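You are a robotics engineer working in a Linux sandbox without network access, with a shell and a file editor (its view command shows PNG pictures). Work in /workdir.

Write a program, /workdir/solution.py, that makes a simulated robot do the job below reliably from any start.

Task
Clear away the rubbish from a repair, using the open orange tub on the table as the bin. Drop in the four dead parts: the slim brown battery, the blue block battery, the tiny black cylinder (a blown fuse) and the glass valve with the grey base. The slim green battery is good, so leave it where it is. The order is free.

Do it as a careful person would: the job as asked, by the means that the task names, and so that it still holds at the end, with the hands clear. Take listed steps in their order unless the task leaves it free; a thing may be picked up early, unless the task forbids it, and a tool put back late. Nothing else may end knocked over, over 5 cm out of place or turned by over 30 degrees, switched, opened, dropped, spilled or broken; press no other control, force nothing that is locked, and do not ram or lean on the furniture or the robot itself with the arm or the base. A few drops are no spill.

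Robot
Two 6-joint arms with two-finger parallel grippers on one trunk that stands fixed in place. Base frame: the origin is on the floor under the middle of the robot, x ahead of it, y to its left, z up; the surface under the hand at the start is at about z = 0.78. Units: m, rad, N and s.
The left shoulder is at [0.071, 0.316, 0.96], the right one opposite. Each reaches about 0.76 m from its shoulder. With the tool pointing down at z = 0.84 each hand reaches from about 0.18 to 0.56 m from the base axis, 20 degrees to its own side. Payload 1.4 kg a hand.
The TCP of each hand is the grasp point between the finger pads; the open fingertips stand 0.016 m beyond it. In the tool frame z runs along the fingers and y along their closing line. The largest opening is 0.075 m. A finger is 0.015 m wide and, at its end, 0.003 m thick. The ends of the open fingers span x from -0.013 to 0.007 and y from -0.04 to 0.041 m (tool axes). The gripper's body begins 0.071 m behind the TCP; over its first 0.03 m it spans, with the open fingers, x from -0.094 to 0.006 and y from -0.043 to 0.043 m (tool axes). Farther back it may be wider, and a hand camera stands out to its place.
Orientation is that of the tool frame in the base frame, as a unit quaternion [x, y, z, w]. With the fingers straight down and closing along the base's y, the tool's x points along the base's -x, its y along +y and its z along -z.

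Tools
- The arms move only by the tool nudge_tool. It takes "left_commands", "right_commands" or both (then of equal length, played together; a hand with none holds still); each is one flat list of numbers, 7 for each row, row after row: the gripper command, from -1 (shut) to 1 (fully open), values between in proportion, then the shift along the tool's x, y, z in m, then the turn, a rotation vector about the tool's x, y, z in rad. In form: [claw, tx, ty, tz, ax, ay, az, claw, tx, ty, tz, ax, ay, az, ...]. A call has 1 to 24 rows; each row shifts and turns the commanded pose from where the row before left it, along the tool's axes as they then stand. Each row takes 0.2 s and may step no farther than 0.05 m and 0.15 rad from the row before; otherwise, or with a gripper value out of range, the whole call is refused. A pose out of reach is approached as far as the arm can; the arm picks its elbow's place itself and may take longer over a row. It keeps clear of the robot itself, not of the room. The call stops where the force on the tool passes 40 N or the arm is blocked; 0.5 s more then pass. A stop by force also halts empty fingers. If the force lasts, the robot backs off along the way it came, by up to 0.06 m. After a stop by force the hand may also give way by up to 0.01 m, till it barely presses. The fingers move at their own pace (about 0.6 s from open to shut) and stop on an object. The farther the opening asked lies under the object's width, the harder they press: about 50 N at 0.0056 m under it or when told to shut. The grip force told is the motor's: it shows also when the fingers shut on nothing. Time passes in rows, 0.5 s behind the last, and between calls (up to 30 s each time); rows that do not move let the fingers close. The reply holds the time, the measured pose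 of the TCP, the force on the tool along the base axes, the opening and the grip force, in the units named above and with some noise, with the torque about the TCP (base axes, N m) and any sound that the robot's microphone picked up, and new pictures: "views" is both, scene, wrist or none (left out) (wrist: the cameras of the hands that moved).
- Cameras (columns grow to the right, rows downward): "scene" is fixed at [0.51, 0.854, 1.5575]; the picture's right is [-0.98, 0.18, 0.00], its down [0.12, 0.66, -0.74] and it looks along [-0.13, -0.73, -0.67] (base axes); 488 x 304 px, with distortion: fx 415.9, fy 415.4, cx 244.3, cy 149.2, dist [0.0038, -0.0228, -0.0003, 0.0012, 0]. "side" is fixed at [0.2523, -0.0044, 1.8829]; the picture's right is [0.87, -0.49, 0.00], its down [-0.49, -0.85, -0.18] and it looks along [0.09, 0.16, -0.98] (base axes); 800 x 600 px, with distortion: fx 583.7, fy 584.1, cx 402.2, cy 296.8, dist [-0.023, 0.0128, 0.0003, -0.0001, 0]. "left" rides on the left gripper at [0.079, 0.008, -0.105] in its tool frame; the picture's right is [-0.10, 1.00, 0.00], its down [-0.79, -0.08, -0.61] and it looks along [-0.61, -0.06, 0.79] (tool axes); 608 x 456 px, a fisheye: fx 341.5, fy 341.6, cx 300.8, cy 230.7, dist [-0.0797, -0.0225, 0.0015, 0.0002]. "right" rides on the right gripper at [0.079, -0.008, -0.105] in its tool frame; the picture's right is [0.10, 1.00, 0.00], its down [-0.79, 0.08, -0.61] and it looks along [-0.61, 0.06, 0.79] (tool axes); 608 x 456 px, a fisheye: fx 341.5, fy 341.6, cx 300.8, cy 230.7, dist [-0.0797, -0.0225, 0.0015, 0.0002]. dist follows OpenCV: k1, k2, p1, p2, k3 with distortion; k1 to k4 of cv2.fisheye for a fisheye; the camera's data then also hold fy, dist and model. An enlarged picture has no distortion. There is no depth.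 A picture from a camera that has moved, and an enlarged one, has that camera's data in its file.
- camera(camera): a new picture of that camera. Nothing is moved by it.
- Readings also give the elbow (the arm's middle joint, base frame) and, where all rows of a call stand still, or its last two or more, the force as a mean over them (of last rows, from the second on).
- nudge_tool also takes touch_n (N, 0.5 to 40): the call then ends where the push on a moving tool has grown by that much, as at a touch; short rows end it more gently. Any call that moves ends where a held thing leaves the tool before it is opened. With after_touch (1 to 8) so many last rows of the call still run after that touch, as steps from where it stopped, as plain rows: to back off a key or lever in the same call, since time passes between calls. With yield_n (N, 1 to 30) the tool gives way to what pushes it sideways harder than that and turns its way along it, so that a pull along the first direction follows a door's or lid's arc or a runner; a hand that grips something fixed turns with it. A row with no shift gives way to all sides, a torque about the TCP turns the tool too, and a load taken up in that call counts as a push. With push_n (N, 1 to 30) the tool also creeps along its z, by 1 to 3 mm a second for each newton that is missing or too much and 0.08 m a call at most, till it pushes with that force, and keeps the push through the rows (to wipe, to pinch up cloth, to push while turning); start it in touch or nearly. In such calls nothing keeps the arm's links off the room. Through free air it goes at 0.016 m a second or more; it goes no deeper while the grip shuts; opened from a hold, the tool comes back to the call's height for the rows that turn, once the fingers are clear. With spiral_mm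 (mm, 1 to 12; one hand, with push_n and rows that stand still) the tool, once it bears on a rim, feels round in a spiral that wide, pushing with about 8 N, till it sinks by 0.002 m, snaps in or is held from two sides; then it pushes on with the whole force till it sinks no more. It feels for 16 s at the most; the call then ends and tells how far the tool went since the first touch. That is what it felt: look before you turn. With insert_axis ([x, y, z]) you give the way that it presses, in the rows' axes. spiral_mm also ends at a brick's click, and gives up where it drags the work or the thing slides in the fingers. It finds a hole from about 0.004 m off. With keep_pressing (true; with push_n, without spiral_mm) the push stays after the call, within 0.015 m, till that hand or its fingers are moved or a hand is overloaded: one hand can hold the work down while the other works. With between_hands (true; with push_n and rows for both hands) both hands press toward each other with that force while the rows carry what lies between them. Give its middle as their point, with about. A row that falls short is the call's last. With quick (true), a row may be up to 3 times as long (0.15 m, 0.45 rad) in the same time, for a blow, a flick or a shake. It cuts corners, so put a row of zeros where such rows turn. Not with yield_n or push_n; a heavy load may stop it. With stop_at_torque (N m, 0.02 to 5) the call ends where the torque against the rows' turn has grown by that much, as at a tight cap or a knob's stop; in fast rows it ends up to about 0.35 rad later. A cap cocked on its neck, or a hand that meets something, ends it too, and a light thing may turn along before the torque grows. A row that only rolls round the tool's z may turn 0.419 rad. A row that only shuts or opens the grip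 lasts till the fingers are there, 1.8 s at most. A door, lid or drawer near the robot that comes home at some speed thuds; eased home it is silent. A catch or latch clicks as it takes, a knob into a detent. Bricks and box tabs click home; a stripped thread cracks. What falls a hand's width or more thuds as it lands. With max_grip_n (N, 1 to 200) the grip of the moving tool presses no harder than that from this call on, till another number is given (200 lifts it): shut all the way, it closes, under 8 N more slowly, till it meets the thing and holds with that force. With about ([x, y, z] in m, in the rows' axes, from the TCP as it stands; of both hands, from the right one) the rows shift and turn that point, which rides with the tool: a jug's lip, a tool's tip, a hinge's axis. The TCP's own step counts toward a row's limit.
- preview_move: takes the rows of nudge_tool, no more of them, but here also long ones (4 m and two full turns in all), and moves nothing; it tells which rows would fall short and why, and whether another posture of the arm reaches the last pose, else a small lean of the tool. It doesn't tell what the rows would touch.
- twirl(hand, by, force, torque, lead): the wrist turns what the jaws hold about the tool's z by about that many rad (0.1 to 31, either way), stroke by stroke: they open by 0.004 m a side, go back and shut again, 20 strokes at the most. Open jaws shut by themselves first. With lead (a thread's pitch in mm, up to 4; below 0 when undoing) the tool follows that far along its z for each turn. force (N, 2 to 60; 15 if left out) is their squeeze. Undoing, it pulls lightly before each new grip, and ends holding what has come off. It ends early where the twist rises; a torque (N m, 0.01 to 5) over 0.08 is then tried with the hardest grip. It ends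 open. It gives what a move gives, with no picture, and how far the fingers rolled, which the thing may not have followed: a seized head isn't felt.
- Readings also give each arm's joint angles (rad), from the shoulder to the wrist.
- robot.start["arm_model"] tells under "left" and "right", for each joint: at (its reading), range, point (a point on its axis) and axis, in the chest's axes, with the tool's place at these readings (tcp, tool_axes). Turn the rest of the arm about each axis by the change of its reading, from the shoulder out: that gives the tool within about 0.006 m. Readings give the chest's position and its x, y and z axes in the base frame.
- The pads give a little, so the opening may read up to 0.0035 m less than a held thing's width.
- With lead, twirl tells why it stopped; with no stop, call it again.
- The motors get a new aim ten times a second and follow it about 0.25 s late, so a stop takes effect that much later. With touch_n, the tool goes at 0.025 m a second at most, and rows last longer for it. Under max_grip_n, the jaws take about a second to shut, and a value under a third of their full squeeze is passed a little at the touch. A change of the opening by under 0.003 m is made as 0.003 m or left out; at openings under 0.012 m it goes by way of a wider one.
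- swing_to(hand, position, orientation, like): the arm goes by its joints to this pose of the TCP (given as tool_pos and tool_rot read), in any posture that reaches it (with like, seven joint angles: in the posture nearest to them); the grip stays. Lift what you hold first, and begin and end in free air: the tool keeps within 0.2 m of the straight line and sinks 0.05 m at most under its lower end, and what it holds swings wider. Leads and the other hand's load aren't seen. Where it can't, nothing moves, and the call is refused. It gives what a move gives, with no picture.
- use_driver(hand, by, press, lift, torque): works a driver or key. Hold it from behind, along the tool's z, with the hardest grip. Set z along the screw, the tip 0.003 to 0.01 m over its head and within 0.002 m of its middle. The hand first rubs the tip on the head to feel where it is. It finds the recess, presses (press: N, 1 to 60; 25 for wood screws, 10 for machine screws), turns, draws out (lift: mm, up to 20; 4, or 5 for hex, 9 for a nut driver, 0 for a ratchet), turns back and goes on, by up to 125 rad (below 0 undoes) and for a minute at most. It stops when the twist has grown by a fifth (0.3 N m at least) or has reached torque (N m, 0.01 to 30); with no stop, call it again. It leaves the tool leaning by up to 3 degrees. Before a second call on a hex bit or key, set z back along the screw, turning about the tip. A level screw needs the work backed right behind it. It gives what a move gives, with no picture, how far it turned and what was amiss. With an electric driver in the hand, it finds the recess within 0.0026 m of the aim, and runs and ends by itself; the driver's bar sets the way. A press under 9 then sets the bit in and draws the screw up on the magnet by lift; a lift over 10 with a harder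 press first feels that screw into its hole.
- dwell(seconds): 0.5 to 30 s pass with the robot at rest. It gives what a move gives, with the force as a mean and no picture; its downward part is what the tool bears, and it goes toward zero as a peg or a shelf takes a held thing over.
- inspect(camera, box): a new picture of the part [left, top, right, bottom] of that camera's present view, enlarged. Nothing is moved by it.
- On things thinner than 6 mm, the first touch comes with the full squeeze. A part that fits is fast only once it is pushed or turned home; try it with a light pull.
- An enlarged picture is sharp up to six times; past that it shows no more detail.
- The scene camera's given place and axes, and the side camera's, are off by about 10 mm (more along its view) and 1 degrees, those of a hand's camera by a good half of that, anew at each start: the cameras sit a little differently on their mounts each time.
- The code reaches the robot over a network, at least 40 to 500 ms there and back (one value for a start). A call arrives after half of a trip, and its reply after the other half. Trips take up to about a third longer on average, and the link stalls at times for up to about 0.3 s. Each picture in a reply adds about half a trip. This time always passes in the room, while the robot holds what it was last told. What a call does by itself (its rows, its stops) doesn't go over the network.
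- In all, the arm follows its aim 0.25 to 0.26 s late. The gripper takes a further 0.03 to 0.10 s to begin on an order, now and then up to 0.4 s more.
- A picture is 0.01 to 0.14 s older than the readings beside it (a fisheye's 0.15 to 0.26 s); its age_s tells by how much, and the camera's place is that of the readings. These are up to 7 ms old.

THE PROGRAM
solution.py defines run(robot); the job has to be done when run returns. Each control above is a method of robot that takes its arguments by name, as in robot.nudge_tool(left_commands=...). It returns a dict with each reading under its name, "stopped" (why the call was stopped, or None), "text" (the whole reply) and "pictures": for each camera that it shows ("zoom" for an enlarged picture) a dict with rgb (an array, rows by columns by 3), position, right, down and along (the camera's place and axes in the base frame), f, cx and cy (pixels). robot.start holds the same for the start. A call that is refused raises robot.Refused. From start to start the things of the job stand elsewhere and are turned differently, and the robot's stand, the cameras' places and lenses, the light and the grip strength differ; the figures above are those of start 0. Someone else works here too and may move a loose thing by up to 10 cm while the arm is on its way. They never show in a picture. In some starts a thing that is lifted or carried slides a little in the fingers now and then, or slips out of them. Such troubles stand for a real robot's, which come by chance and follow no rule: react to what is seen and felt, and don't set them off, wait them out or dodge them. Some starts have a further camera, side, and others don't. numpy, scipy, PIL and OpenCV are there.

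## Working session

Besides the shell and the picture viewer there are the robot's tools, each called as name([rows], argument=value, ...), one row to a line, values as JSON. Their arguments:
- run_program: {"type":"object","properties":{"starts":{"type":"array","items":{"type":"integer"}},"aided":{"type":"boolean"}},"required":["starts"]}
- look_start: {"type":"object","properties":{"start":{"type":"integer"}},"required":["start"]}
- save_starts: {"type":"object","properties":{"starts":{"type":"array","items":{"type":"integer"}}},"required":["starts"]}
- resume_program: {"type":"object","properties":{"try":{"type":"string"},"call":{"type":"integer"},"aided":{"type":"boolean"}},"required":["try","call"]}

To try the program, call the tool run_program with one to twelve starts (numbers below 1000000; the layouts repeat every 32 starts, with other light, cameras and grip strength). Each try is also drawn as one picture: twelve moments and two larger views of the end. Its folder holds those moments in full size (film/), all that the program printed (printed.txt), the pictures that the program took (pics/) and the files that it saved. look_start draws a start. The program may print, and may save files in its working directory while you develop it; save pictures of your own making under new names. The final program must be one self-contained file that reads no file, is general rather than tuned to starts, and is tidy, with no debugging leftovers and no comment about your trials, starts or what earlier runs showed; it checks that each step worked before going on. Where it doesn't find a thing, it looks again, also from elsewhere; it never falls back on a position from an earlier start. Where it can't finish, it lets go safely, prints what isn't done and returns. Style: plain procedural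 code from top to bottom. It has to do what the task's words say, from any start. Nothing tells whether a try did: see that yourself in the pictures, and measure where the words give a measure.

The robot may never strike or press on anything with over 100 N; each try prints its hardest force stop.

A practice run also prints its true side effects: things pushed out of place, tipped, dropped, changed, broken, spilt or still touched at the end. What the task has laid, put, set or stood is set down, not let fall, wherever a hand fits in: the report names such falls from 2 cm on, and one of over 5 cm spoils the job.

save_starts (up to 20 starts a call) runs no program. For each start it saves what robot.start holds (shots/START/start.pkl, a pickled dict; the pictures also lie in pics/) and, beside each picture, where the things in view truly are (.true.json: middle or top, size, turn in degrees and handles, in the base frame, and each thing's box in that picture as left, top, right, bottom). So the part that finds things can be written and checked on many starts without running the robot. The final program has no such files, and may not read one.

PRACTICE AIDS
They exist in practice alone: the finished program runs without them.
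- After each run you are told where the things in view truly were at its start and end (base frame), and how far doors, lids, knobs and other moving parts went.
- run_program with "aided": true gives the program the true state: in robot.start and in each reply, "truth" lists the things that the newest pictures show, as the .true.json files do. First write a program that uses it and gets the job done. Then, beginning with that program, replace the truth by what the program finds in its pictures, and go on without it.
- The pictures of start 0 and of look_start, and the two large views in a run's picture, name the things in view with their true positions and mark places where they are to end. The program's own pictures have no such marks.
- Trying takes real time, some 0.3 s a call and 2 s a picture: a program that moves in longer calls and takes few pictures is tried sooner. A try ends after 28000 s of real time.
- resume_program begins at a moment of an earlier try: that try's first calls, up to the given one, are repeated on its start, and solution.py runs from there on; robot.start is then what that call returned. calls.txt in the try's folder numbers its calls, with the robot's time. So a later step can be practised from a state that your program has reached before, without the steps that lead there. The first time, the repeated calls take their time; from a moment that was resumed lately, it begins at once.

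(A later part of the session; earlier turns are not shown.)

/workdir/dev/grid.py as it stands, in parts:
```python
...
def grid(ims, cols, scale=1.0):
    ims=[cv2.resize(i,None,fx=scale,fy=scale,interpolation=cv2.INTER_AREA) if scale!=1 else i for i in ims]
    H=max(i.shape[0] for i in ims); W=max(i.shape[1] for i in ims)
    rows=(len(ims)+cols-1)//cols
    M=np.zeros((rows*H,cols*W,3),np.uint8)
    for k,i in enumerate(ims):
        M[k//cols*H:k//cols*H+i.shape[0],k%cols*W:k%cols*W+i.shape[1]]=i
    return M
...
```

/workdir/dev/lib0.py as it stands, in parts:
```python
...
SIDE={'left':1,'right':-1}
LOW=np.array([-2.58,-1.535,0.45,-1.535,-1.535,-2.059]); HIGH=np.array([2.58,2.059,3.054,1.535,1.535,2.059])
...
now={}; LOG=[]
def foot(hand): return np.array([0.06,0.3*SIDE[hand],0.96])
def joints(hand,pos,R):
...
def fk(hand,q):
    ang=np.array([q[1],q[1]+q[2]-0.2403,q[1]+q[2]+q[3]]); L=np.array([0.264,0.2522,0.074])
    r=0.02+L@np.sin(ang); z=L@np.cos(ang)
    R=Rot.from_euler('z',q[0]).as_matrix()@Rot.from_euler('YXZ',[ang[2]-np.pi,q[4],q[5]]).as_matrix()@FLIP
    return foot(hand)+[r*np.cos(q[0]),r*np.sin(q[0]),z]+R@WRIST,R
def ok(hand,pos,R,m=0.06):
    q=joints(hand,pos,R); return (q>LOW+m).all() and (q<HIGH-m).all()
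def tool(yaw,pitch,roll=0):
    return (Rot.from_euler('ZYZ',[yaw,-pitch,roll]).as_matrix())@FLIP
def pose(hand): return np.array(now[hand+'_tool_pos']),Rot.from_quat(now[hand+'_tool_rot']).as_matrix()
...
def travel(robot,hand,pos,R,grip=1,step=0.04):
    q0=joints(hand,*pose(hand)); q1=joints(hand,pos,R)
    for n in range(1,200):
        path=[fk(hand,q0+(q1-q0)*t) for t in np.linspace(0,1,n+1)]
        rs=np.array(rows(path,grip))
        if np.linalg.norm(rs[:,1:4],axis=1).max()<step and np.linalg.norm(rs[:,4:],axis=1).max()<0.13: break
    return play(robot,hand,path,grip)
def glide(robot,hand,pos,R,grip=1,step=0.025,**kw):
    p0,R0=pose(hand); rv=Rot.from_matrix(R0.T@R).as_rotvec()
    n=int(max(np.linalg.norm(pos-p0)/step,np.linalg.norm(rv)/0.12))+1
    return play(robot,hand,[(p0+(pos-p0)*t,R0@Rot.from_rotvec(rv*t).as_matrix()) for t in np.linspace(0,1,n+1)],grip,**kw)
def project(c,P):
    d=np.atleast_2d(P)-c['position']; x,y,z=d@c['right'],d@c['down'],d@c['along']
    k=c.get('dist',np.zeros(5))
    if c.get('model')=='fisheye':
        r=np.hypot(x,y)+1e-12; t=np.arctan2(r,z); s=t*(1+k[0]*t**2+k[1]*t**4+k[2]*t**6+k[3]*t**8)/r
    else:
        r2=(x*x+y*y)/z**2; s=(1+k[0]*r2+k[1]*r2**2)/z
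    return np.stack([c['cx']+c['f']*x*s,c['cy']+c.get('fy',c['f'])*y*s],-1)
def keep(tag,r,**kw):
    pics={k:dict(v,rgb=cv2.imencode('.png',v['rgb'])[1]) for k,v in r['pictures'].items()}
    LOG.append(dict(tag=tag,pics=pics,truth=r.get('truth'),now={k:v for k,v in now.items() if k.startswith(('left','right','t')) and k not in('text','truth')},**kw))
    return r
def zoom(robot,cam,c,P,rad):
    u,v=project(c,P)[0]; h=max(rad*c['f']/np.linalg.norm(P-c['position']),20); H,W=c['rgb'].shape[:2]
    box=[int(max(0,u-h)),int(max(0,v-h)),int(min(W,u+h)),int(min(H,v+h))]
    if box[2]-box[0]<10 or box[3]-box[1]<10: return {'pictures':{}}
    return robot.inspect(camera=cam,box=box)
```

run_program(starts=[2], aided=true)

```text
start 2: the program ran to its end; ended at 35 s after 37 calls; force stops 0; side effects: none; picture: runs/005_start2/film.png
truly, at the start (base frame, m): leaked alkaline cell middle [0.56, 0.109, 0.805], turned 135.0 degrees; dead battery tub middle [0.567, 0.0, 0.815], turned 106.0 degrees; fuse carrier middle [0.408, -0.149, 0.793], turned -136.0 degrees; amplifier valve middle [0.492, -0.203, 0.822], turned -42.0 degrees; 9V battery middle [0.455, -0.075, 0.788], turned -86.0 degrees; mixer mic low knob middle [0.419, -0.485, 0.849], turned to 135.0 degrees (shut 0.0, open 270.0); mixer mic pan knob middle [0.367, -0.485, 0.849], turned to 135.0 degrees (shut 0.0, open 270.0); mixer mic mute button middle [0.32, -0.479, 0.843], slid to -0.0 (shut 0.0, open 0.002); mixer mic high knob middle [0.471, -0.485, 0.849], turned to 135.0 degrees (shut 0.0, open 270.0); mixer mic gain knob middle [0.523, -0.485, 0.849], turned to 135.0 degrees (shut 0.0, open 270.0); tuner power switch middle [0.399, 0.516, 0.812], turned to -24.0 degrees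 (shut -24.0, open 24.0); mixer synth low knob middle [0.419, -0.537, 0.849], turned to 135.0 degrees (shut 0.0, open 270.0); mixer synth pan knob middle [0.367, -0.537, 0.849], turned to 135.0 degrees (shut 0.0, open 270.0); rechargeable cell middle [0.595, 0.19, 0.805], turned 180.0 degrees; mixer synth mute button middle [0.32, -0.531, 0.843], slid to -0.0 (shut 0.0, open 0.002); mixer synth high knob middle [0.471, -0.537, 0.849], turned to 135.0 degrees (shut 0.0, open 270.0)
truly, at the end (base frame, m): leaked alkaline cell middle [0.56, 0.109, 0.805], turned 135.0 degrees; dead battery tub middle [0.567, 0.0, 0.815], turned 106.0 degrees; fuse carrier middle [0.408, -0.149, 0.793], turned -136.0 degrees; amplifier valve middle [0.492, -0.203, 0.822], turned -42.0 degrees; 9V battery middle [0.455, -0.075, 0.788], turned -86.0 degrees; mixer mic low knob middle [0.419, -0.485, 0.849], turned to 135.0 degrees (shut 0.0, open 270.0); mixer mic pan knob middle [0.367, -0.485, 0.849], turned to 135.0 degrees (shut 0.0, open 270.0); mixer mic high knob middle [0.471, -0.485, 0.849], turned to 135.0 degrees (shut 0.0, open 270.0); mixer mic mute button middle [0.32, -0.479, 0.843], slid to -0.0 (shut 0.0, open 0.002); mixer mic gain knob middle [0.523, -0.485, 0.849], turned to 135.0 degrees (shut 0.0, open 270.0); mixer synth low knob middle [0.419, -0.537, 0.849], turned to 135.0 degrees (shut 0.0, open 270.0); mixer synth pan knob middle [0.367, -0.537, 0.849], turned to 135.0 degrees (shut 0.0, open 270.0); mixer synth mute button middle [0.32, -0.531, 0.843], slid to -0.0 (shut 0.0, open 0.002); mixer synth high knob middle [0.471, -0.537, 0.849], turned to 135.0 degrees (shut 0.0, open 270.0); tuner power switch middle [0.399, 0.516, 0.812], turned to -24.0 degrees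 (shut -24.0, open 24.0); mixer mic fader middle [0.21, -0.485, 0.847], slid to 0.0 (shut 0.0, open 0.075)
truly, parts that move: mixer mic low knob turns from 0 (shut) to 270 (open) degrees: 135 at the start, 135 to 135 on the way, 135 at the end; mixer mic pan knob turns from 0 (shut) to 270 (open) degrees: 135 at the start, 135 to 135 on the way, 135 at the end; mixer mic mute button slides from 0 (shut) to 2 (open) mm: -0 at the start, -0 to -0 on the way, -0 at the end; mixer mic high knob turns from 0 (shut) to 270 (open) degrees: 135 at the start, 135 to 135 on the way, 135 at the end; mixer mic gain knob turns from 0 (shut) to 270 (open) degrees: 135 at the start, 135 to 135 on the way, 135 at the end; tuner power switch turns from -24 (shut) to 24 (open) degrees: -24 at the start, -24 to -24 on the way, -24 at the end; mixer synth low knob turns from 0 (shut) to 270 (open) degrees: 135 at the start, 135 to 135 on the way, 135 at the end; mixer synth pan knob turns from 0 (shut) to 270 (open) degrees: 135 at the start, 135 to 135 on the way, 135 at the end
True [ 0.44507827  0.19155793  2.38736358 -1.00812519  0.05492173  0.        ]
(array([ 0.4997, -0.0799,  1.0031]), array([[ 0.01096294, -0.47962854,  0.87740314],
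       [ 0.00280075,  0.87746716,  0.47962854],
       [-0.99993598, -0.00280075,  0.01096294]]))
True [ 0.44507827  0.19155793  2.38736358 -1.00812519  0.05492173  0.        ]
(array([ 0.4991, -0.0794,  0.9978]), array([[-0.00547775, -0.48204236,  0.87613079],
       [-0.00140742,  0.87614678,  0.48204236],
       [-0.99998401,  0.00140742, -0.00547775]]))
True [ 0.58014814  0.34763822  2.43466089 -1.21150278 -0.08014814  1.57079633]
(array([ 0.4992, -0.0802,  0.9988]), array([[ 4.80400134e-01,  1.93709731e-03,  8.77047296e-01],
       [-8.77049295e-01,  4.95768972e-04,  4.80400134e-01],
       [ 4.95768972e-04, -9.99998001e-01,  1.93709731e-03]]))
True [ 0.31197339  0.36022498  2.41402914 -1.2034578   0.18802661 -1.57079633]
(array([ 0.5   , -0.0796,  0.9998]), array([[-4.78066192e-01,  7.22900011e-04,  8.78323513e-01],
       [ 8.78323513e-01,  1.21651456e-03,  4.78065191e-01],
       [-7.22900011e-04,  9.99998999e-01, -1.21651456e-03]]))
```

```bash
cd /workdir; cat > dev/geo.py <<'E'
exec(open('dev/lib0.py').read())
import sys; sys.path.insert(0,'dev'); from grid import grid
L=pickle.load(open('runs/005_start2/log.pkl','rb'))
ims=[]
for e in L:
    if e['tag'] not in('geo',): continue
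    c=dict(e['pics']['zoom']); c['rgb']=cv2.imdecode(c['rgb'],1)
    now.update(e['now']); p,R=pose('right')
    ax=1 if abs(R[2,0])>0.9 else 0
    S=3.2
    a=np.arange(-110,110,1/S)/1000; z=np.arange(-170,40,1/S)/1000
    A,Z=np.meshgrid(a,z)
    P=p+A[...,None]*R[:,ax]+Z[...,None]*R[:,2]
    uv=project(c,P.reshape(-1,3)).reshape(*A.shape,2).astype(np.float32)
    im=cv2.remap(c['rgb'],uv[...,0],uv[...,1],cv2.INTER_LINEAR)[:,:,::-1]
    im=(255*(im/255.)**0.55).astype(np.uint8).copy()
    for v in range(-100,110,20):
        x=int((v+110)*S); cv2.line(im,(x,0),(x,im.shape[0]),(0,255,0) if v==0 else (120,200,200),1); cv2.putText(im,str(v),(x+2,12),0,0.4,(0,255,255))
    for v in range(-160,40,20):
        y=int((v+170)*S); cv2.line(im,(0,y),(im.shape[1],y),(0,255,0) if v==0 else (120,200,200),1); cv2.putText(im,str(v),(2,y-2),0,0.4,(0,255,255))
    ims.append(im)
cv2.imwrite('dev/v.png',grid(ims,2))
E
python3 dev/geo.py
```

```text
(no output)
```

View /workdir/dev/v.png

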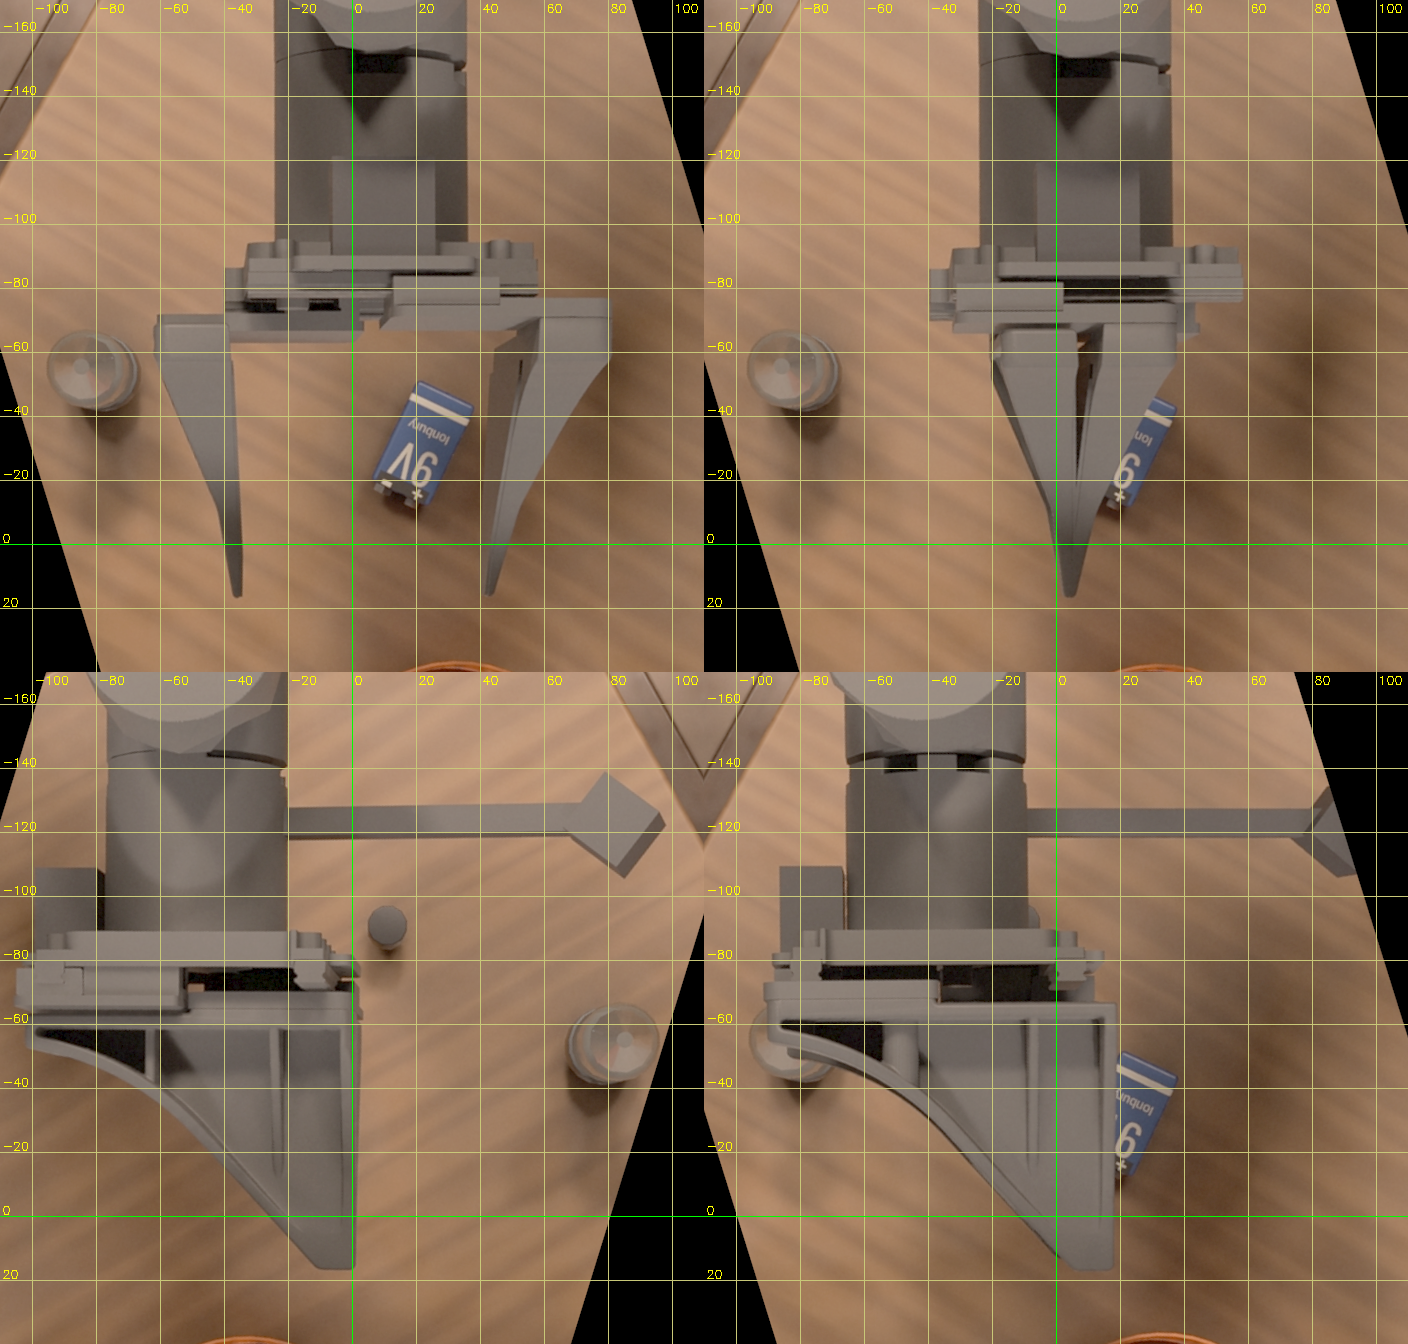

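```bash
cd /workdir
cat > dev/sv.py <<'E'
exec(open('dev/lib0.py').read())
from scipy.optimize import minimize
def cam(hand,q):
    p,R=fk(hand,q); s=SIDE[hand]
    return p+R@[0.079,0.008*s,-0.105], R@np.array([-0.61,-0.06*s,0.79]), R@np.array([-0.79,-0.08*s,-0.61]),p,R
rng=np.random.default_rng(0)
h='right'
for tgt,hh in (((0.45,-0.15),0.35),((0.45,-0.15),0.45),((0.5,0.0),0.4),((0.6,-0.1),0.35),((0.68,0.05),0.25)):
    T=np.array([*tgt,0.78]); res=[]
    for k in range(12):
        def cost(q):
            c,a,d,p,R=cam(h,q); v=T-c; n=np.linalg.norm(v); v/=n
            want=a*np.cos(0.3)-d*np.sin(0.3)
            return 30*np.sum((v-want)**2)+100*(n-hh)**2+(1+v[2])*3+1000*max(0,0.95-p[2])**2
        r=minimize(cost,rng.uniform(LOW,HIGH)*0.5,bounds=list(zip(LOW+0.1,HIGH-0.1))); res.append((r.fun,r.x))
    res.sort(key=lambda x:x[0]); seen=[]
    for f,q in res:
        if any(abs(q-s).max()<0.2 for s in seen) or len(seen)>1: continue
        seen.append(q); c,a,d,p,R=cam(h,q); v=T-c
        print(tgt,hh,round(f,3),q.round(2),'cam',c.round(2),'tcp',p.round(2),'z',R[:,2].round(2),'view',np.degrees(np.arccos(-v[2]/np.linalg.norm(v))).round())
E
python3 dev/sv.py
```

```text
(0.45, -0.15) 0.35 0.0 [ 0.05  0.29  1.5   1.25  0.35 -1.96] cam [ 0.45 -0.15  1.13] tcp [ 0.44 -0.19  1.  ] z [ 0.08  0.34 -0.94] view 0.0
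(0.45, -0.15) 0.35 0.0 [ 0.67  0.22  1.59  1.16 -0.32  1.96] cam [ 0.45 -0.15  1.13] tcp [ 0.42 -0.13  1.  ] z [ 0.32 -0.15 -0.94] view 0.0
(0.45, -0.15) 0.45 0.008 [ 0.7   0.13  1.35  1.43 -0.35  1.96] cam [ 0.42 -0.16  1.23] tcp [ 0.39 -0.14  1.1 ] z [ 0.39 -0.12 -0.91] view 4.0
(0.45, -0.15) 0.45 0.02 [-0.    0.11  1.39  1.43  0.39 -1.96] cam [ 0.4  -0.17  1.22] tcp [ 0.41 -0.2   1.1 ] z [ 0.19  0.38 -0.9 ] view 6.0
(0.5, 0.0) 0.4 0.008 [ 0.85  0.63  0.84  1.43 -0.34  1.96] cam [ 0.48 -0.02  1.18] tcp [ 0.45 -0.    1.05] z [ 0.4  -0.06 -0.92] view 4.0
(0.5, 0.0) 0.4 0.02 [ 0.32  0.62  0.87  1.43  0.38 -1.96] cam [ 0.46 -0.03  1.18] tcp [ 0.48 -0.06  1.05] z [ 0.07  0.41 -0.91] view 6.0
(0.6, -0.1) 0.35 0.007 [ 0.58  0.89  0.58  1.43 -0.34  1.96] cam [ 0.58 -0.11  1.13] tcp [ 0.55 -0.09  1.  ] z [ 0.36 -0.16 -0.92] view 4.0
(0.6, -0.1) 0.35 0.019 [ 0.11  0.89  0.61  1.43  0.38 -1.96] cam [ 0.56 -0.11  1.13] tcp [ 0.57 -0.15  1.  ] z [ 0.15  0.39 -0.91] view 6.0
(0.68, 0.05) 0.25 0.525 [ 0.67  1.08  0.55  0.99 -0.26  1.96] cam [ 0.61 -0.03  1.07] tcp [0.6  0.02 0.94] z [ 0.54  0.09 -0.84] view 20.0
(0.68, 0.05) 0.25 0.593 [ 0.35  1.08  0.55  0.99  0.29 -1.96] cam [0.56 0.02 1.06] tcp [ 0.62 -0.    0.94] z [ 0.35  0.43 -0.83] view 23.0
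```

```bash
cd /workdir; cat > dev/exp2.py <<'E'
def run(robot):
    now.update(robot.start)
    T={t['name']:t for t in robot.start['truth']}
    for h in SIDE:
        p,R=pose(h); glide(robot,h,p+[0,0,0.08],R)
    park={h:np.array([1.2*SIDE[h],0.0,1.6,1.2,0,0]) for h in SIDE}
    for h in SIDE: travel(robot,h,*fk(h,park[h]))
    keep('scene',robot.camera(camera='scene'))
    for h in SIDE:
        s=-SIDE[h]
        for q in ([0.1,-0.3,1.7,1.3,0,0],[0.8,-0.3,1.7,1.3,0,0],[0.7,0.13,1.35,1.43,-0.35,1.9],[0.7,0.6,0.87,1.4,-0.3,1.9],[0.3,0.6,0.87,1.4,0.3,-1.9]):
            q=np.array(q)*[s,1,1,1,s,s]
            travel(robot,h,*fk(h,q))
            r=keep('survey',robot.camera(camera=h),hand=h)
            T.update({t['name']:t for t in r['truth']})
        for n in ('dead battery tub','9V battery','fuse carrier','leaked alkaline cell','amplifier valve','rechargeable cell'):
            if n not in T: continue
            c=np.array(T[n]['centre']); d={g:np.hypot(*(c-foot(g))[:2]) for g in SIDE}
            if min(d,key=d.get)!=h: continue
            yaw=np.arctan2(*(c-foot(h))[1::-1])
            for pitch in np.radians(np.arange(10,80,3)):
                R=tool(yaw,pitch)
                if ok(h,c,R) and ok(h,c-0.13*R[:,2]+[0,0,0.04],R): break
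            for k,back in enumerate((0.13,0.06)):
                P=c-back*R[:,2]+[0,0,0.04 if k==0 else 0.03]
                if k==0:
                    p0,R0=pose(h)
                    travel(robot,h,P+[0,0,0.0],R)
                else: glide(robot,h,P,R)
                r=keep('hover',robot.camera(camera=h),hand=h,name=n,back=back)
                keep('hoverz',zoom(robot,h,r['pictures'][h],c,0.085 if 'tub' in n else 0.06),hand=h,name=n,back=back)
            glide(robot,h,c-0.13*R[:,2]+[0,0,0.04],R)
        travel(robot,h,*fk(h,park[h]))
    pickle.dump(LOG,open('log.pkl','wb'))
E
cat dev/lib0.py dev/exp2.py > solution.py
```

```text
(no output)
```

run_program(starts=[8,23,22,10,20,6], aided=true)

```text
start 8: the program ran to its end; ended at 114 s after 71 calls; force stops 0; side effects: none; picture: runs/006_start8/film.png
truly, at the start (base frame, m): leaked alkaline cell middle [0.499, 0.071, 0.805], turned -76.0 degrees; dead battery tub middle [0.622, 0.068, 0.815], turned 27.0 degrees; fuse carrier middle [0.508, -0.09, 0.793], turned 88.0 degrees; amplifier valve middle [0.454, -0.125, 0.822], turned -108.0 degrees; 9V battery middle [0.34, 0.013, 0.788], turned -88.0 degrees; mixer mic mute button middle [0.37, -0.479, 0.843], slid to -0.0 (shut 0.0, open 0.002); mixer mic pan knob middle [0.417, -0.485, 0.849], turned to 135.0 degrees (shut 0.0, open 270.0); mixer mic low knob middle [0.469, -0.485, 0.849], turned to 135.0 degrees (shut 0.0, open 270.0); mixer mic high knob middle [0.521, -0.485, 0.849], turned to 135.0 degrees (shut 0.0, open 270.0); tuner power switch middle [0.449, 0.516, 0.812], turned to -24.0 degrees (shut -24.0, open 24.0); mixer mic fader middle [0.26, -0.485, 0.847], slid to 0.0 (shut 0.0, open 0.075);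 mixer synth mute button middle [0.37, -0.531, 0.843], slid to -0.0 (shut 0.0, open 0.002); mixer synth pan knob middle [0.417, -0.537, 0.849], turned to 135.0 degrees (shut 0.0, open 270.0); mixer synth low knob middle [0.469, -0.537, 0.849], turned to 135.0 degrees (shut 0.0, open 270.0); rechargeable cell middle [0.59, 0.157, 0.805], turned 180.0 degrees; mixer mic gain knob middle [0.573, -0.485, 0.849], turned to 135.0 degrees (shut 0.0, open 270.0)
truly, at the end (base frame, m): leaked alkaline cell middle [0.499, 0.071, 0.805], turned -76.0 degrees; dead battery tub middle [0.622, 0.068, 0.815], turned 27.0 degrees; fuse carrier middle [0.508, -0.09, 0.793], turned 88.0 degrees; amplifier valve middle [0.454, -0.125, 0.822], turned -108.0 degrees; 9V battery middle [0.34, 0.013, 0.788], turned -88.0 degrees; mixer drums fader middle [0.26, -0.589, 0.847], slid to 0.0 (shut 0.0, open 0.075); mixer synth fader middle [0.26, -0.537, 0.847], slid to 0.0 (shut 0.0, open 0.075); mixer tone fader middle [0.26, -0.641, 0.847], slid to 0.0 (shut 0.0, open 0.075); mixer mic fader middle [0.26, -0.485, 0.847], slid to 0.0 (shut 0.0, open 0.075); mixer vinyl fader middle [0.26, -0.693, 0.847], slid to 0.0 (shut 0.0, open 0.075); mixer tape fader middle [0.26, -0.745, 0.847], slid to 0.0 (shut 0.0, open 0.075); mixer drums mute button middle [0.37, -0.583, 0.843], slid to -0.0 (shut 0.0, open 0.002); mixer tone mute button middle [0.37, -0.635, 0.843], slid to -0.0 (shut 0.0, open 0.002); mixer synth mute button middle [0.37, -0.531, 0.843], slid to -0.0 (shut 0.0, open 0.002); mixer vinyl mute button middle [0.37, -0.687, 0.843], slid to -0.0 (shut 0.0, open 0.002); mixer mic mute button middle [0.37, -0.479, 0.843], slid to -0.0 (shut 0.0, open 0.002)
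truly, parts that move: mixer mic mute button slides from 0 (shut) to 2 (open) mm: -0 at the start, -0 to -0 on the way, -0 at the end; mixer mic pan knob turns from 0 (shut) to 270 (open) degrees: 135 at the start, 135 to 135 on the way, 135 at the end; mixer mic low knob turns from 0 (shut) to 270 (open) degrees: 135 at the start, 135 to 135 on the way, 135 at the end; mixer mic high knob turns from 0 (shut) to 270 (open) degrees: 135 at the start, 135 to 135 on the way, 135 at the end; tuner power switch turns from -24 (shut) to 24 (open) degrees: -24 at the start, -24 to -24 on the way, -24 at the end; mixer mic fader slides from 0 (shut) to 75 (open) mm: 0 at the start, 0 to 0 on the way, 0 at the end; mixer synth mute button slides from 0 (shut) to 2 (open) mm: -0 at the start, -0 to -0 on the way, -0 at the end; mixer synth pan knob turns from 0 (shut) to 270 (open) degrees: 135 at the start, 135 to 135 on the way, 135 at the end

start 23: the program ran to its end; ended at 98 s after 64 calls; force stops 0; side effects: none; picture: runs/006_start23/film.png
truly, at the start (base frame, m): leaked alkaline cell middle [0.527, 0.186, 0.805], turned 78.0 degrees; dead battery tub middle [0.548, -0.031, 0.815], turned 29.0 degrees; fuse carrier middle [0.449, -0.071, 0.793], turned 53.0 degrees; amplifier valve middle [0.536, -0.21, 0.822], turned -123.0 degrees; 9V battery middle [0.404, 0.069, 0.788], turned -8.0 degrees; mixer mic low knob middle [0.419, -0.485, 0.849], turned to 135.0 degrees (shut 0.0, open 270.0); mixer mic pan knob middle [0.367, -0.485, 0.849], turned to 135.0 degrees (shut 0.0, open 270.0); mixer mic mute button middle [0.32, -0.479, 0.843], slid to -0.0 (shut 0.0, open 0.002); mixer mic high knob middle [0.471, -0.485, 0.849], turned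 to 135.0 degrees (shut 0.0, open 270.0); mixer mic gain knob middle [0.523, -0.485, 0.849], turned to 135.0 degrees (shut 0.0, open 270.0); tuner power switch middle [0.399, 0.516, 0.812], turned to -24.0 degrees (shut -24.0, open 24.0); mixer synth low knob middle [0.419, -0.537, 0.849], turned to 135.0 degrees (shut 0.0, open 270.0); mixer synth pan knob middle [0.367, -0.537, 0.849], turned to 135.0 degrees (shut 0.0, open 270.0); mixer synth mute button middle [0.32, -0.531, 0.843], slid to -0.0 (shut 0.0, open 0.002); mixer synth high knob middle [0.471, -0.537, 0.849], turned to 135.0 degrees (shut 0.0, open 270.0); mixer synth gain knob middle [0.523, -0.537, 0.849], turned to 135.0 degrees (shut 0.0, open 270.0)
truly, at the end (base frame, m): leaked alkaline cell middle [0.527, 0.186, 0.805], turned 78.0 degrees; dead battery tub middle [0.548, -0.031, 0.815], turned 29.0 degrees; fuse carrier middle [0.449, -0.071, 0.793], turned 53.0 degrees; amplifier valve middle [0.536, -0.21, 0.822], turned -123.0 degrees; 9V battery middle [0.404, 0.069, 0.788], turned -8.0 degrees; mixer drums fader middle [0.21, -0.589, 0.847], slid to 0.0 (shut 0.0, open 0.075); mixer tone fader middle [0.21, -0.641, 0.847], slid to 0.0 (shut 0.0, open 0.075); mixer synth fader middle [0.21, -0.537, 0.847], slid to 0.0 (shut 0.0, open 0.075); mixer vinyl fader middle [0.21, -0.693, 0.847], slid to 0.0 (shut 0.0, open 0.075); mixer mic fader middle [0.21, -0.485, 0.847], slid to 0.0 (shut 0.0, open 0.075); mixer tape fader middle [0.21, -0.745, 0.847], slid to 0.0 (shut 0.0, open 0.075); mixer drums mute button middle [0.32, -0.583, 0.843], slid to -0.0 (shut 0.0, open 0.002); mixer tone mute button middle [0.32, -0.635, 0.843], slid to -0.0 (shut 0.0, open 0.002); mixer synth mute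 button middle [0.32, -0.531, 0.843], slid to -0.0 (shut 0.0, open 0.002); mixer vinyl mute button middle [0.32, -0.687, 0.843], slid to -0.0 (shut 0.0, open 0.002); mixer mic mute button middle [0.32, -0.479, 0.843], slid to -0.0 (shut 0.0, open 0.002)
truly, parts that move: mixer mic low knob turns from 0 (shut) to 270 (open) degrees: 135 at the start, 135 to 135 on the way, 135 at the end; mixer mic pan knob turns from 0 (shut) to 270 (open) degrees: 135 at the start, 135 to 135 on the way, 135 at the end; mixer mic mute button slides from 0 (shut) to 2 (open) mm: -0 at the start, -0 to -0 on the way, -0 at the end; mixer mic high knob turns from 0 (shut) to 270 (open) degrees: 135 at the start, 135 to 135 on the way, 135 at the end; mixer mic gain knob turns from 0 (shut) to 270 (open) degrees: 135 at the start, 135 to 135 on the way, 135 at the end; tuner power switch turns from -24 (shut) to 24 (open) degrees: -24 at the start, -24 to -24 on the way, -24 at the end; mixer synth low knob turns from 0 (shut) to 270 (open) degrees: 135 at the start, 135 to 135 on the way, 135 at the end; mixer synth pan knob turns from 0 (shut) to 270 (open) degrees: 135 at the start, 135 to 135 on the way, 135 at the end

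start 22: the program ran to its end; ended at 111 s after 71 calls; force stops 0; side effects: none; picture: runs/006_start22/film.png
truly, at the start (base frame, m): leaked alkaline cell middle [0.47, 0.453, 0.805], turned 156.0 degrees; dead battery tub middle [0.694, 0.186, 0.815], turned -78.0 degrees; fuse carrier middle [0.599, 0.005, 0.793], turned 12.0 degrees; amplifier valve middle [0.714, 0.077, 0.822], turned -76.0 degrees; 9V battery middle [0.466, 0.269, 0.788], turned 136.0 degrees; mixer mic mute button middle [0.42, -0.479, 0.843], slid to -0.0 (shut 0.0, open 0.002); mixer mic pan knob middle [0.467, -0.485, 0.849], turned to 135.0 degrees (shut 0.0, open 270.0); mixer mic fader middle [0.31, -0.485, 0.847], slid to 0.0 (shut 0.0, open 0.075); mixer mic low knob middle [0.519, -0.485, 0.849], turned to 135.0 degrees (shut 0.0, open 270.0); mixer synth mute button middle [0.42, -0.531, 0.843], slid to -0.0 (shut 0.0, open 0.002); tuner power switch middle [0.499, 0.516, 0.812], turned to -24.0 degrees (shut -24.0, open 24.0); mixer synth pan knob middle [0.467, -0.537, 0.849], turned to 135.0 degrees (shut 0.0, open 270.0); mixer mic high knob middle [0.571, -0.485, 0.849], turned to 135.0 degrees (shut 0.0, open 270.0); rechargeable cell middle [0.64, 0.341, 0.805], turned 180.0 degrees; mixer synth low knob middle [0.519, -0.537, 0.849], turned to 135.0 degrees (shut 0.0, open 270.0); tuner middle [0.5, 0.55, 0.79], turned -90.0 degrees
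truly, at the end (base frame, m): leaked alkaline cell middle [0.47, 0.453, 0.805], turned 156.0 degrees; dead battery tub middle [0.618, 0.183, 0.815], turned -79.0 degrees; fuse carrier middle [0.599, 0.005, 0.793], turned 12.0 degrees; amplifier valve middle [0.714, 0.077, 0.822], turned -76.0 degrees; 9V battery middle [0.466, 0.269, 0.788], turned 136.0 degrees; mixer drums fader middle [0.31, -0.589, 0.847], slid to 0.0 (shut 0.0, open 0.075); mixer synth fader middle [0.31, -0.537, 0.847], slid to 0.0 (shut 0.0, open 0.075); mixer tone fader middle [0.31, -0.641, 0.847], slid to 0.0 (shut 0.0, open 0.075); mixer mic fader middle [0.31, -0.485, 0.847], slid to 0.0 (shut 0.0, open 0.075); mixer vinyl fader middle [0.31, -0.693, 0.847], slid to 0.0 (shut 0.0, open 0.075); mixer tape fader middle [0.31, -0.745, 0.847], slid to 0.0 (shut 0.0, open 0.075); mixer drums mute button middle [0.42, -0.583, 0.843], slid to -0.0 (shut 0.0, open 0.002); mixer tone mute button middle [0.42, -0.635, 0.843], slid to -0.0 (shut 0.0, open 0.002); mixer synth mute button middle [0.42, -0.531, 0.843], slid to -0.0 (shut 0.0, open 0.002); mixer vinyl mute button middle [0.42, -0.687, 0.843], slid to -0.0 (shut 0.0, open 0.002); mixer mic mute button middle [0.42, -0.479, 0.843], slid to -0.0 (shut 0.0, open 0.002)
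truly, parts that move: mixer mic mute button slides from 0 (shut) to 2 (open) mm: -0 at the start, -0 to -0 on the way, -0 at the end; mixer mic pan knob turns from 0 (shut) to 270 (open) degrees: 135 at the start, 135 to 135 on the way, 135 at the end; mixer mic fader slides from 0 (shut) to 75 (open) mm: 0 at the start, 0 to 0 on the way, 0 at the end; mixer mic low knob turns from 0 (shut) to 270 (open) degrees: 135 at the start, 135 to 135 on the way, 135 at the end; mixer synth mute button slides from 0 (shut) to 2 (open) mm: -0 at the start, -0 to -0 on the way, -0 at the end; tuner power switch turns from -24 (shut) to 24 (open) degrees: -24 at the start, -24 to -24 on the way, -24 at the end; mixer synth pan knob turns from 0 (shut) to 270 (open) degrees: 135 at the start, 135 to 135 on the way, 135 at the end; mixer mic high knob turns from 0 (shut) to 270 (open) degrees: 135 at the start, 135 to 135 on the way, 135 at the end

start 10: the program ran to its end; ended at 90 s after 71 calls; force stops 0; side effects: none; picture: runs/006_start10/film.png
truly, at the start (base frame, m): leaked alkaline cell middle [0.425, 0.325, 0.805], turned 14.0 degrees; dead battery tub middle [0.617, 0.26, 0.815], turned 12.0 degrees; fuse carrier middle [0.382, 0.077, 0.793], turned 50.0 degrees; amplifier valve middle [0.566, -0.029, 0.822], turned 38.0 degrees; 9V battery middle [0.445, 0.361, 0.788], turned -94.0 degrees; mixer mic mute button middle [0.42, -0.479, 0.843], slid to -0.0 (shut 0.0, open 0.002); mixer mic pan knob middle [0.467, -0.485, 0.849], turned to 135.0 degrees (shut 0.0, open 270.0); mixer mic fader middle [0.31, -0.485, 0.847], slid to 0.0 (shut 0.0, open 0.075); mixer mic low knob middle [0.519, -0.485, 0.849], turned to 135.0 degrees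 (shut 0.0, open 270.0); mixer synth mute button middle [0.42, -0.531, 0.843], slid to -0.0 (shut 0.0, open 0.002); mixer synth pan knob middle [0.467, -0.537, 0.849], turned to 135.0 degrees (shut 0.0, open 270.0); tuner power switch middle [0.499, 0.516, 0.812], turned to -24.0 degrees (shut -24.0, open 24.0); mixer synth fader middle [0.31, -0.537, 0.847], slid to 0.0 (shut 0.0, open 0.075); mixer mic high knob middle [0.571, -0.485, 0.849], turned to 135.0 degrees (shut 0.0, open 270.0); rechargeable cell middle [0.64, 0.352, 0.805], turned -180.0 degrees; mixer synth low knob middle [0.519, -0.537, 0.849], turned to 135.0 degrees (shut 0.0, open 270.0)
truly, at the end (base frame, m): leaked alkaline cell middle [0.425, 0.325, 0.805], turned 14.0 degrees; dead battery tub middle [0.617, 0.26, 0.815], turned 12.0 degrees; fuse carrier middle [0.382, 0.077, 0.793], turned 50.0 degrees; amplifier valve middle [0.566, -0.029, 0.822], turned 38.0 degrees; 9V battery middle [0.445, 0.361, 0.788], turned -94.0 degrees; mixer drums fader middle [0.31, -0.589, 0.847], slid to 0.0 (shut 0.0, open 0.075); mixer tone fader middle [0.31, -0.641, 0.847], slid to 0.0 (shut 0.0, open 0.075); mixer synth fader middle [0.31, -0.537, 0.847], slid to 0.0 (shut 0.0, open 0.075); mixer vinyl fader middle [0.31, -0.693, 0.847], slid to 0.0 (shut 0.0, open 0.075); mixer mic fader middle [0.31, -0.485, 0.847], slid to 0.0 (shut 0.0, open 0.075); mixer tape fader middle [0.31, -0.745, 0.847], slid to 0.0 (shut 0.0, open 0.075); mixer drums mute button middle [0.42, -0.583, 0.843], slid to -0.0 (shut 0.0, open 0.002); mixer tone mute button middle [0.42, -0.635, 0.843], slid to -0.0 (shut 0.0, open 0.002); mixer synth mute button middle [0.42, -0.531, 0.843], slid to -0.0 (shut 0.0, open 0.002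); mixer vinyl mute button middle [0.42, -0.687, 0.843], slid to -0.0 (shut 0.0, open 0.002); mixer main fader middle [0.31, -0.835, 0.847], slid to 0.0 (shut 0.0, open 0.075)
truly, parts that move: mixer mic mute button slides from 0 (shut) to 2 (open) mm: -0 at the start, -0 to -0 on the way, -0 at the end; mixer mic pan knob turns from 0 (shut) to 270 (open) degrees: 135 at the start, 135 to 135 on the way, 135 at the end; mixer mic fader slides from 0 (shut) to 75 (open) mm: 0 at the start, 0 to 0 on the way, 0 at the end; mixer mic low knob turns from 0 (shut) to 270 (open) degrees: 135 at the start, 135 to 135 on the way, 135 at the end; mixer synth mute button slides from 0 (shut) to 2 (open) mm: -0 at the start, -0 to -0 on the way, -0 at the end; mixer synth pan knob turns from 0 (shut) to 270 (open) degrees: 135 at the start, 135 to 135 on the way, 135 at the end; tuner power switch turns from -24 (shut) to 24 (open) degrees: -24 at the start, -24 to -24 on the way, -24 at the end; mixer synth fader slides from 0 (shut) to 75 (open) mm: 0 at the start, 0 to 0 on the way, 0 at the end

start 20: the program ran to its end; ended at 98 s after 64 calls; force stops 0; side effects: none; picture: runs/006_start20/film.png
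truly, at the start (base frame, m): leaked alkaline cell middle [0.57, 0.239, 0.805], turned 150.0 degrees; dead battery tub middle [0.677, 0.039, 0.815], turned -9.0 degrees; fuse carrier middle [0.636, -0.062, 0.793], turned -120.0 degrees; amplifier valve middle [0.734, -0.108, 0.822], turned -31.0 degrees; 9V battery middle [0.659, 0.147, 0.788], turned 56.0 degrees; mixer mic mute button middle [0.37, -0.479, 0.843], slid to -0.0 (shut 0.0, open 0.002); mixer mic pan knob middle [0.417, -0.485, 0.849], turned to 135.0 degrees (shut 0.0, open 270.0); mixer mic low knob middle [0.469, -0.485, 0.849], turned to 135.0 degrees (shut 0.0, open 270.0); mixer mic high knob middle [0.521, -0.485, 0.849], turned to 135.0 degrees (shut 0.0, open 270.0); mixer mic fader middle [0.26, -0.485, 0.847], slid to 0.0 (shut 0.0, open 0.075); mixer synth mute button middle [0.37, -0.531, 0.843], slid to -0.0 (shut 0.0, open 0.002); tuner power switch middle [0.449, 0.516, 0.812], turned to -24.0 degrees (shut -24.0, open 24.0); mixer synth pan knob middle [0.417, -0.537, 0.849], turned to 135.0 degrees (shut 0.0, open 270.0); mixer synth low knob middle [0.469, -0.537, 0.849], turned to 135.0 degrees (shut 0.0, open 270.0); mixer mic gain knob middle [0.573, -0.485, 0.849], turned to 135.0 degrees (shut 0.0, open 270.0); mixer synth high knob middle [0.521, -0.537, 0.849], turned to 135.0 degrees (shut 0.0, open 270.0)
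truly, at the end (base frame, m): leaked alkaline cell middle [0.57, 0.239, 0.805], turned 150.0 degrees; dead battery tub middle [0.677, 0.039, 0.815], turned -9.0 degrees; fuse carrier middle [0.636, -0.062, 0.793], turned -120.0 degrees; amplifier valve middle [0.734, -0.108, 0.822], turned -31.0 degrees; 9V battery middle [0.659, 0.147, 0.788], turned 56.0 degrees; mixer drums fader middle [0.26, -0.589, 0.847], slid to 0.0 (shut 0.0, open 0.075); mixer tone fader middle [0.26, -0.641, 0.847], slid to 0.0 (shut 0.0, open 0.075); mixer synth fader middle [0.26, -0.537, 0.847], slid to 0.0 (shut 0.0, open 0.075); mixer vinyl fader middle [0.26, -0.693, 0.847], slid to 0.0 (shut 0.0, open 0.075); mixer mic fader middle [0.26, -0.485, 0.847], slid to 0.0 (shut 0.0, open 0.075); mixer tape fader middle [0.26, -0.745, 0.847], slid to 0.0 (shut 0.0, open 0.075); mixer drums mute button middle [0.37, -0.583, 0.843], slid to -0.0 (shut 0.0, open 0.002); mixer tone mute button middle [0.37, -0.635, 0.843], slid to -0.0 (shut 0.0, open 0.002); mixer synth mute button middle [0.37, -0.531, 0.843], slid to -0.0 (shut 0.0, open 0.002); mixer vinyl mute button middle [0.37, -0.687, 0.843], slid to -0.0 (shut 0.0, open 0.002); mixer mic mute button middle [0.37, -0.479, 0.843], slid to -0.0 (shut 0.0, open 0.002)
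truly, parts that move: mixer mic mute button slides from 0 (shut) to 2 (open) mm: -0 at the start, -0 to -0 on the way, -0 at the end; mixer mic pan knob turns from 0 (shut) to 270 (open) degrees: 135 at the start, 135 to 135 on the way, 135 at the end; mixer mic low knob turns from 0 (shut) to 270 (open) degrees: 135 at the start, 135 to 135 on the way, 135 at the end; mixer mic high knob turns from 0 (shut) to 270 (open) degrees: 135 at the start, 135 to 135 on the way, 135 at the end; mixer mic fader slides from 0 (shut) to 75 (open) mm: 0 at the start, 0 to 0 on the way, 0 at the end; mixer synth mute button slides from 0 (shut) to 2 (open) mm: -0 at the start, -0 to -0 on the way, -0 at the end; tuner power switch turns from -24 (shut) to 24 (open) degrees: -24 at the start, -24 to -24 on the way, -24 at the end; mixer synth pan knob turns from 0 (shut) to 270 (open) degrees: 135 at the start, 135 to 135 on the way, 135 at the end

start 6: the program ran to its end; ended at 95 s after 71 calls; force stops 0; side effects: none; picture: runs/006_start6/film.png
truly, at the start (base frame, m): leaked alkaline cell middle [0.615, 0.189, 0.805], turned 36.0 degrees; dead battery tub middle [0.563, 0.052, 0.815], turned -104.0 degrees; fuse carrier middle [0.401, -0.057, 0.793], turned -101.0 degrees; amplifier valve middle [0.557, -0.115, 0.822], turned -171.0 degrees; 9V battery middle [0.45, 0.22, 0.788], turned -117.0 degrees; mixer mic mute button middle [0.37, -0.479, 0.843], slid to -0.0 (shut 0.0, open 0.002); mixer mic pan knob middle [0.417, -0.485, 0.849], turned to 135.0 degrees (shut 0.0, open 270.0); mixer mic low knob middle [0.469, -0.485, 0.849], turned to 135.0 degrees (shut 0.0, open 270.0); rechargeable cell middle [0.59, 0.223, 0.805], turned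 180.0 degrees; mixer mic high knob middle [0.521, -0.485, 0.849], turned to 135.0 degrees (shut 0.0, open 270.0); tuner power switch middle [0.449, 0.516, 0.812], turned to -24.0 degrees (shut -24.0, open 24.0); mixer mic fader middle [0.26, -0.485, 0.847], slid to 0.0 (shut 0.0, open 0.075); mixer synth mute button middle [0.37, -0.531, 0.843], slid to -0.0 (shut 0.0, open 0.002); mixer synth pan knob middle [0.417, -0.537, 0.849], turned to 135.0 degrees (shut 0.0, open 270.0); mixer synth low knob middle [0.469, -0.537, 0.849], turned to 135.0 degrees (shut 0.0, open 270.0); mixer mic gain knob middle [0.573, -0.485, 0.849], turned to 135.0 degrees (shut 0.0, open 270.0)
truly, at the end (base frame, m): leaked alkaline cell middle [0.615, 0.189, 0.805], turned 36.0 degrees; dead battery tub middle [0.563, 0.052, 0.815], turned -104.0 degrees; fuse carrier middle [0.401, -0.057, 0.793], turned -101.0 degrees; amplifier valve middle [0.557, -0.115, 0.822], turned -171.0 degrees; 9V battery middle [0.45, 0.22, 0.788], turned -117.0 degrees; mixer drums fader middle [0.26, -0.589, 0.847], slid to 0.0 (shut 0.0, open 0.075); mixer tone fader middle [0.26, -0.641, 0.847], slid to 0.0 (shut 0.0, open 0.075); mixer synth fader middle [0.26, -0.537, 0.847], slid to 0.0 (shut 0.0, open 0.075); mixer vinyl fader middle [0.26, -0.693, 0.847], slid to 0.0 (shut 0.0, open 0.075); mixer mic fader middle [0.26, -0.485, 0.847], slid to 0.0 (shut 0.0, open 0.075); mixer tape fader middle [0.26, -0.745, 0.847], slid to 0.0 (shut 0.0, open 0.075); mixer drums mute button middle [0.37, -0.583, 0.843], slid to -0.0 (shut 0.0, open 0.002); mixer tone mute button middle [0.37, -0.635, 0.843], slid to -0.0 (shut 0.0, open 0.002); mixer synth mute button middle [0.37, -0.531, 0.843], slid to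 -0.0 (shut 0.0, open 0.002); mixer vinyl mute button middle [0.37, -0.687, 0.843], slid to -0.0 (shut 0.0, open 0.002); mixer mic mute button middle [0.37, -0.479, 0.843], slid to -0.0 (shut 0.0, open 0.002)
truly, parts that move: mixer mic mute button slides from 0 (shut) to 2 (open) mm: -0 at the start, -0 to -0 on the way, -0 at the end; mixer mic pan knob turns from 0 (shut) to 270 (open) degrees: 135 at the start, 135 to 135 on the way, 135 at the end; mixer mic low knob turns from 0 (shut) to 270 (open) degrees: 135 at the start, 135 to 135 on the way, 135 at the end; mixer mic high knob turns from 0 (shut) to 270 (open) degrees: 135 at the start, 135 to 135 on the way, 135 at the end; tuner power switch turns from -24 (shut) to 24 (open) degrees: -24 at the start, -24 to -24 on the way, -24 at the end; mixer mic fader slides from 0 (shut) to 75 (open) mm: 0 at the start, 0 to 0 on the way, 0 at the end; mixer synth mute button slides from 0 (shut) to 2 (open) mm: -0 at the start, -0 to -0 on the way, -0 at the end; mixer synth pan knob turns from 0 (shut) to 270 (open) degrees: 135 at the start, 135 to 135 on the way, 135 at the end
```

```bash
cd /workdir; cat > dev/data.py <<'E'
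import pickle, cv2, numpy as np, glob
def load(run):
    L=pickle.load(open(f'runs/{run}/log.pkl','rb'))
    for e in L:
        for k,c in e.get('pics',{}).items(): c['rgb']=cv2.imdecode(c['rgb'],1)
    return L
E
cat > dev/show1.py <<'E'
import sys; sys.path.insert(0,'dev')
from data import *; from grid import grid
ims=[]
names=('dead battery tub','9V battery','fuse carrier','leaked alkaline cell','amplifier valve','rechargeable cell')
for s in (8,23,22,10,20,6):
    L=load(f'006_start{s}')
    for n in names:
        es=[e for e in L if e['tag']=='hoverz' and e['name']==n and e['back']==0.06 and e['pics']]
        ims.append(cv2.resize(es[0]['pics']['zoom']['rgb'][:,:,::-1],(300,300),interpolation=cv2.INTER_AREA) if es else np.zeros((300,300,3),np.uint8))
cv2.imwrite('dev/v.png',grid(ims,6))
E
python3 dev/show1.py
```

```text
(no output)
```

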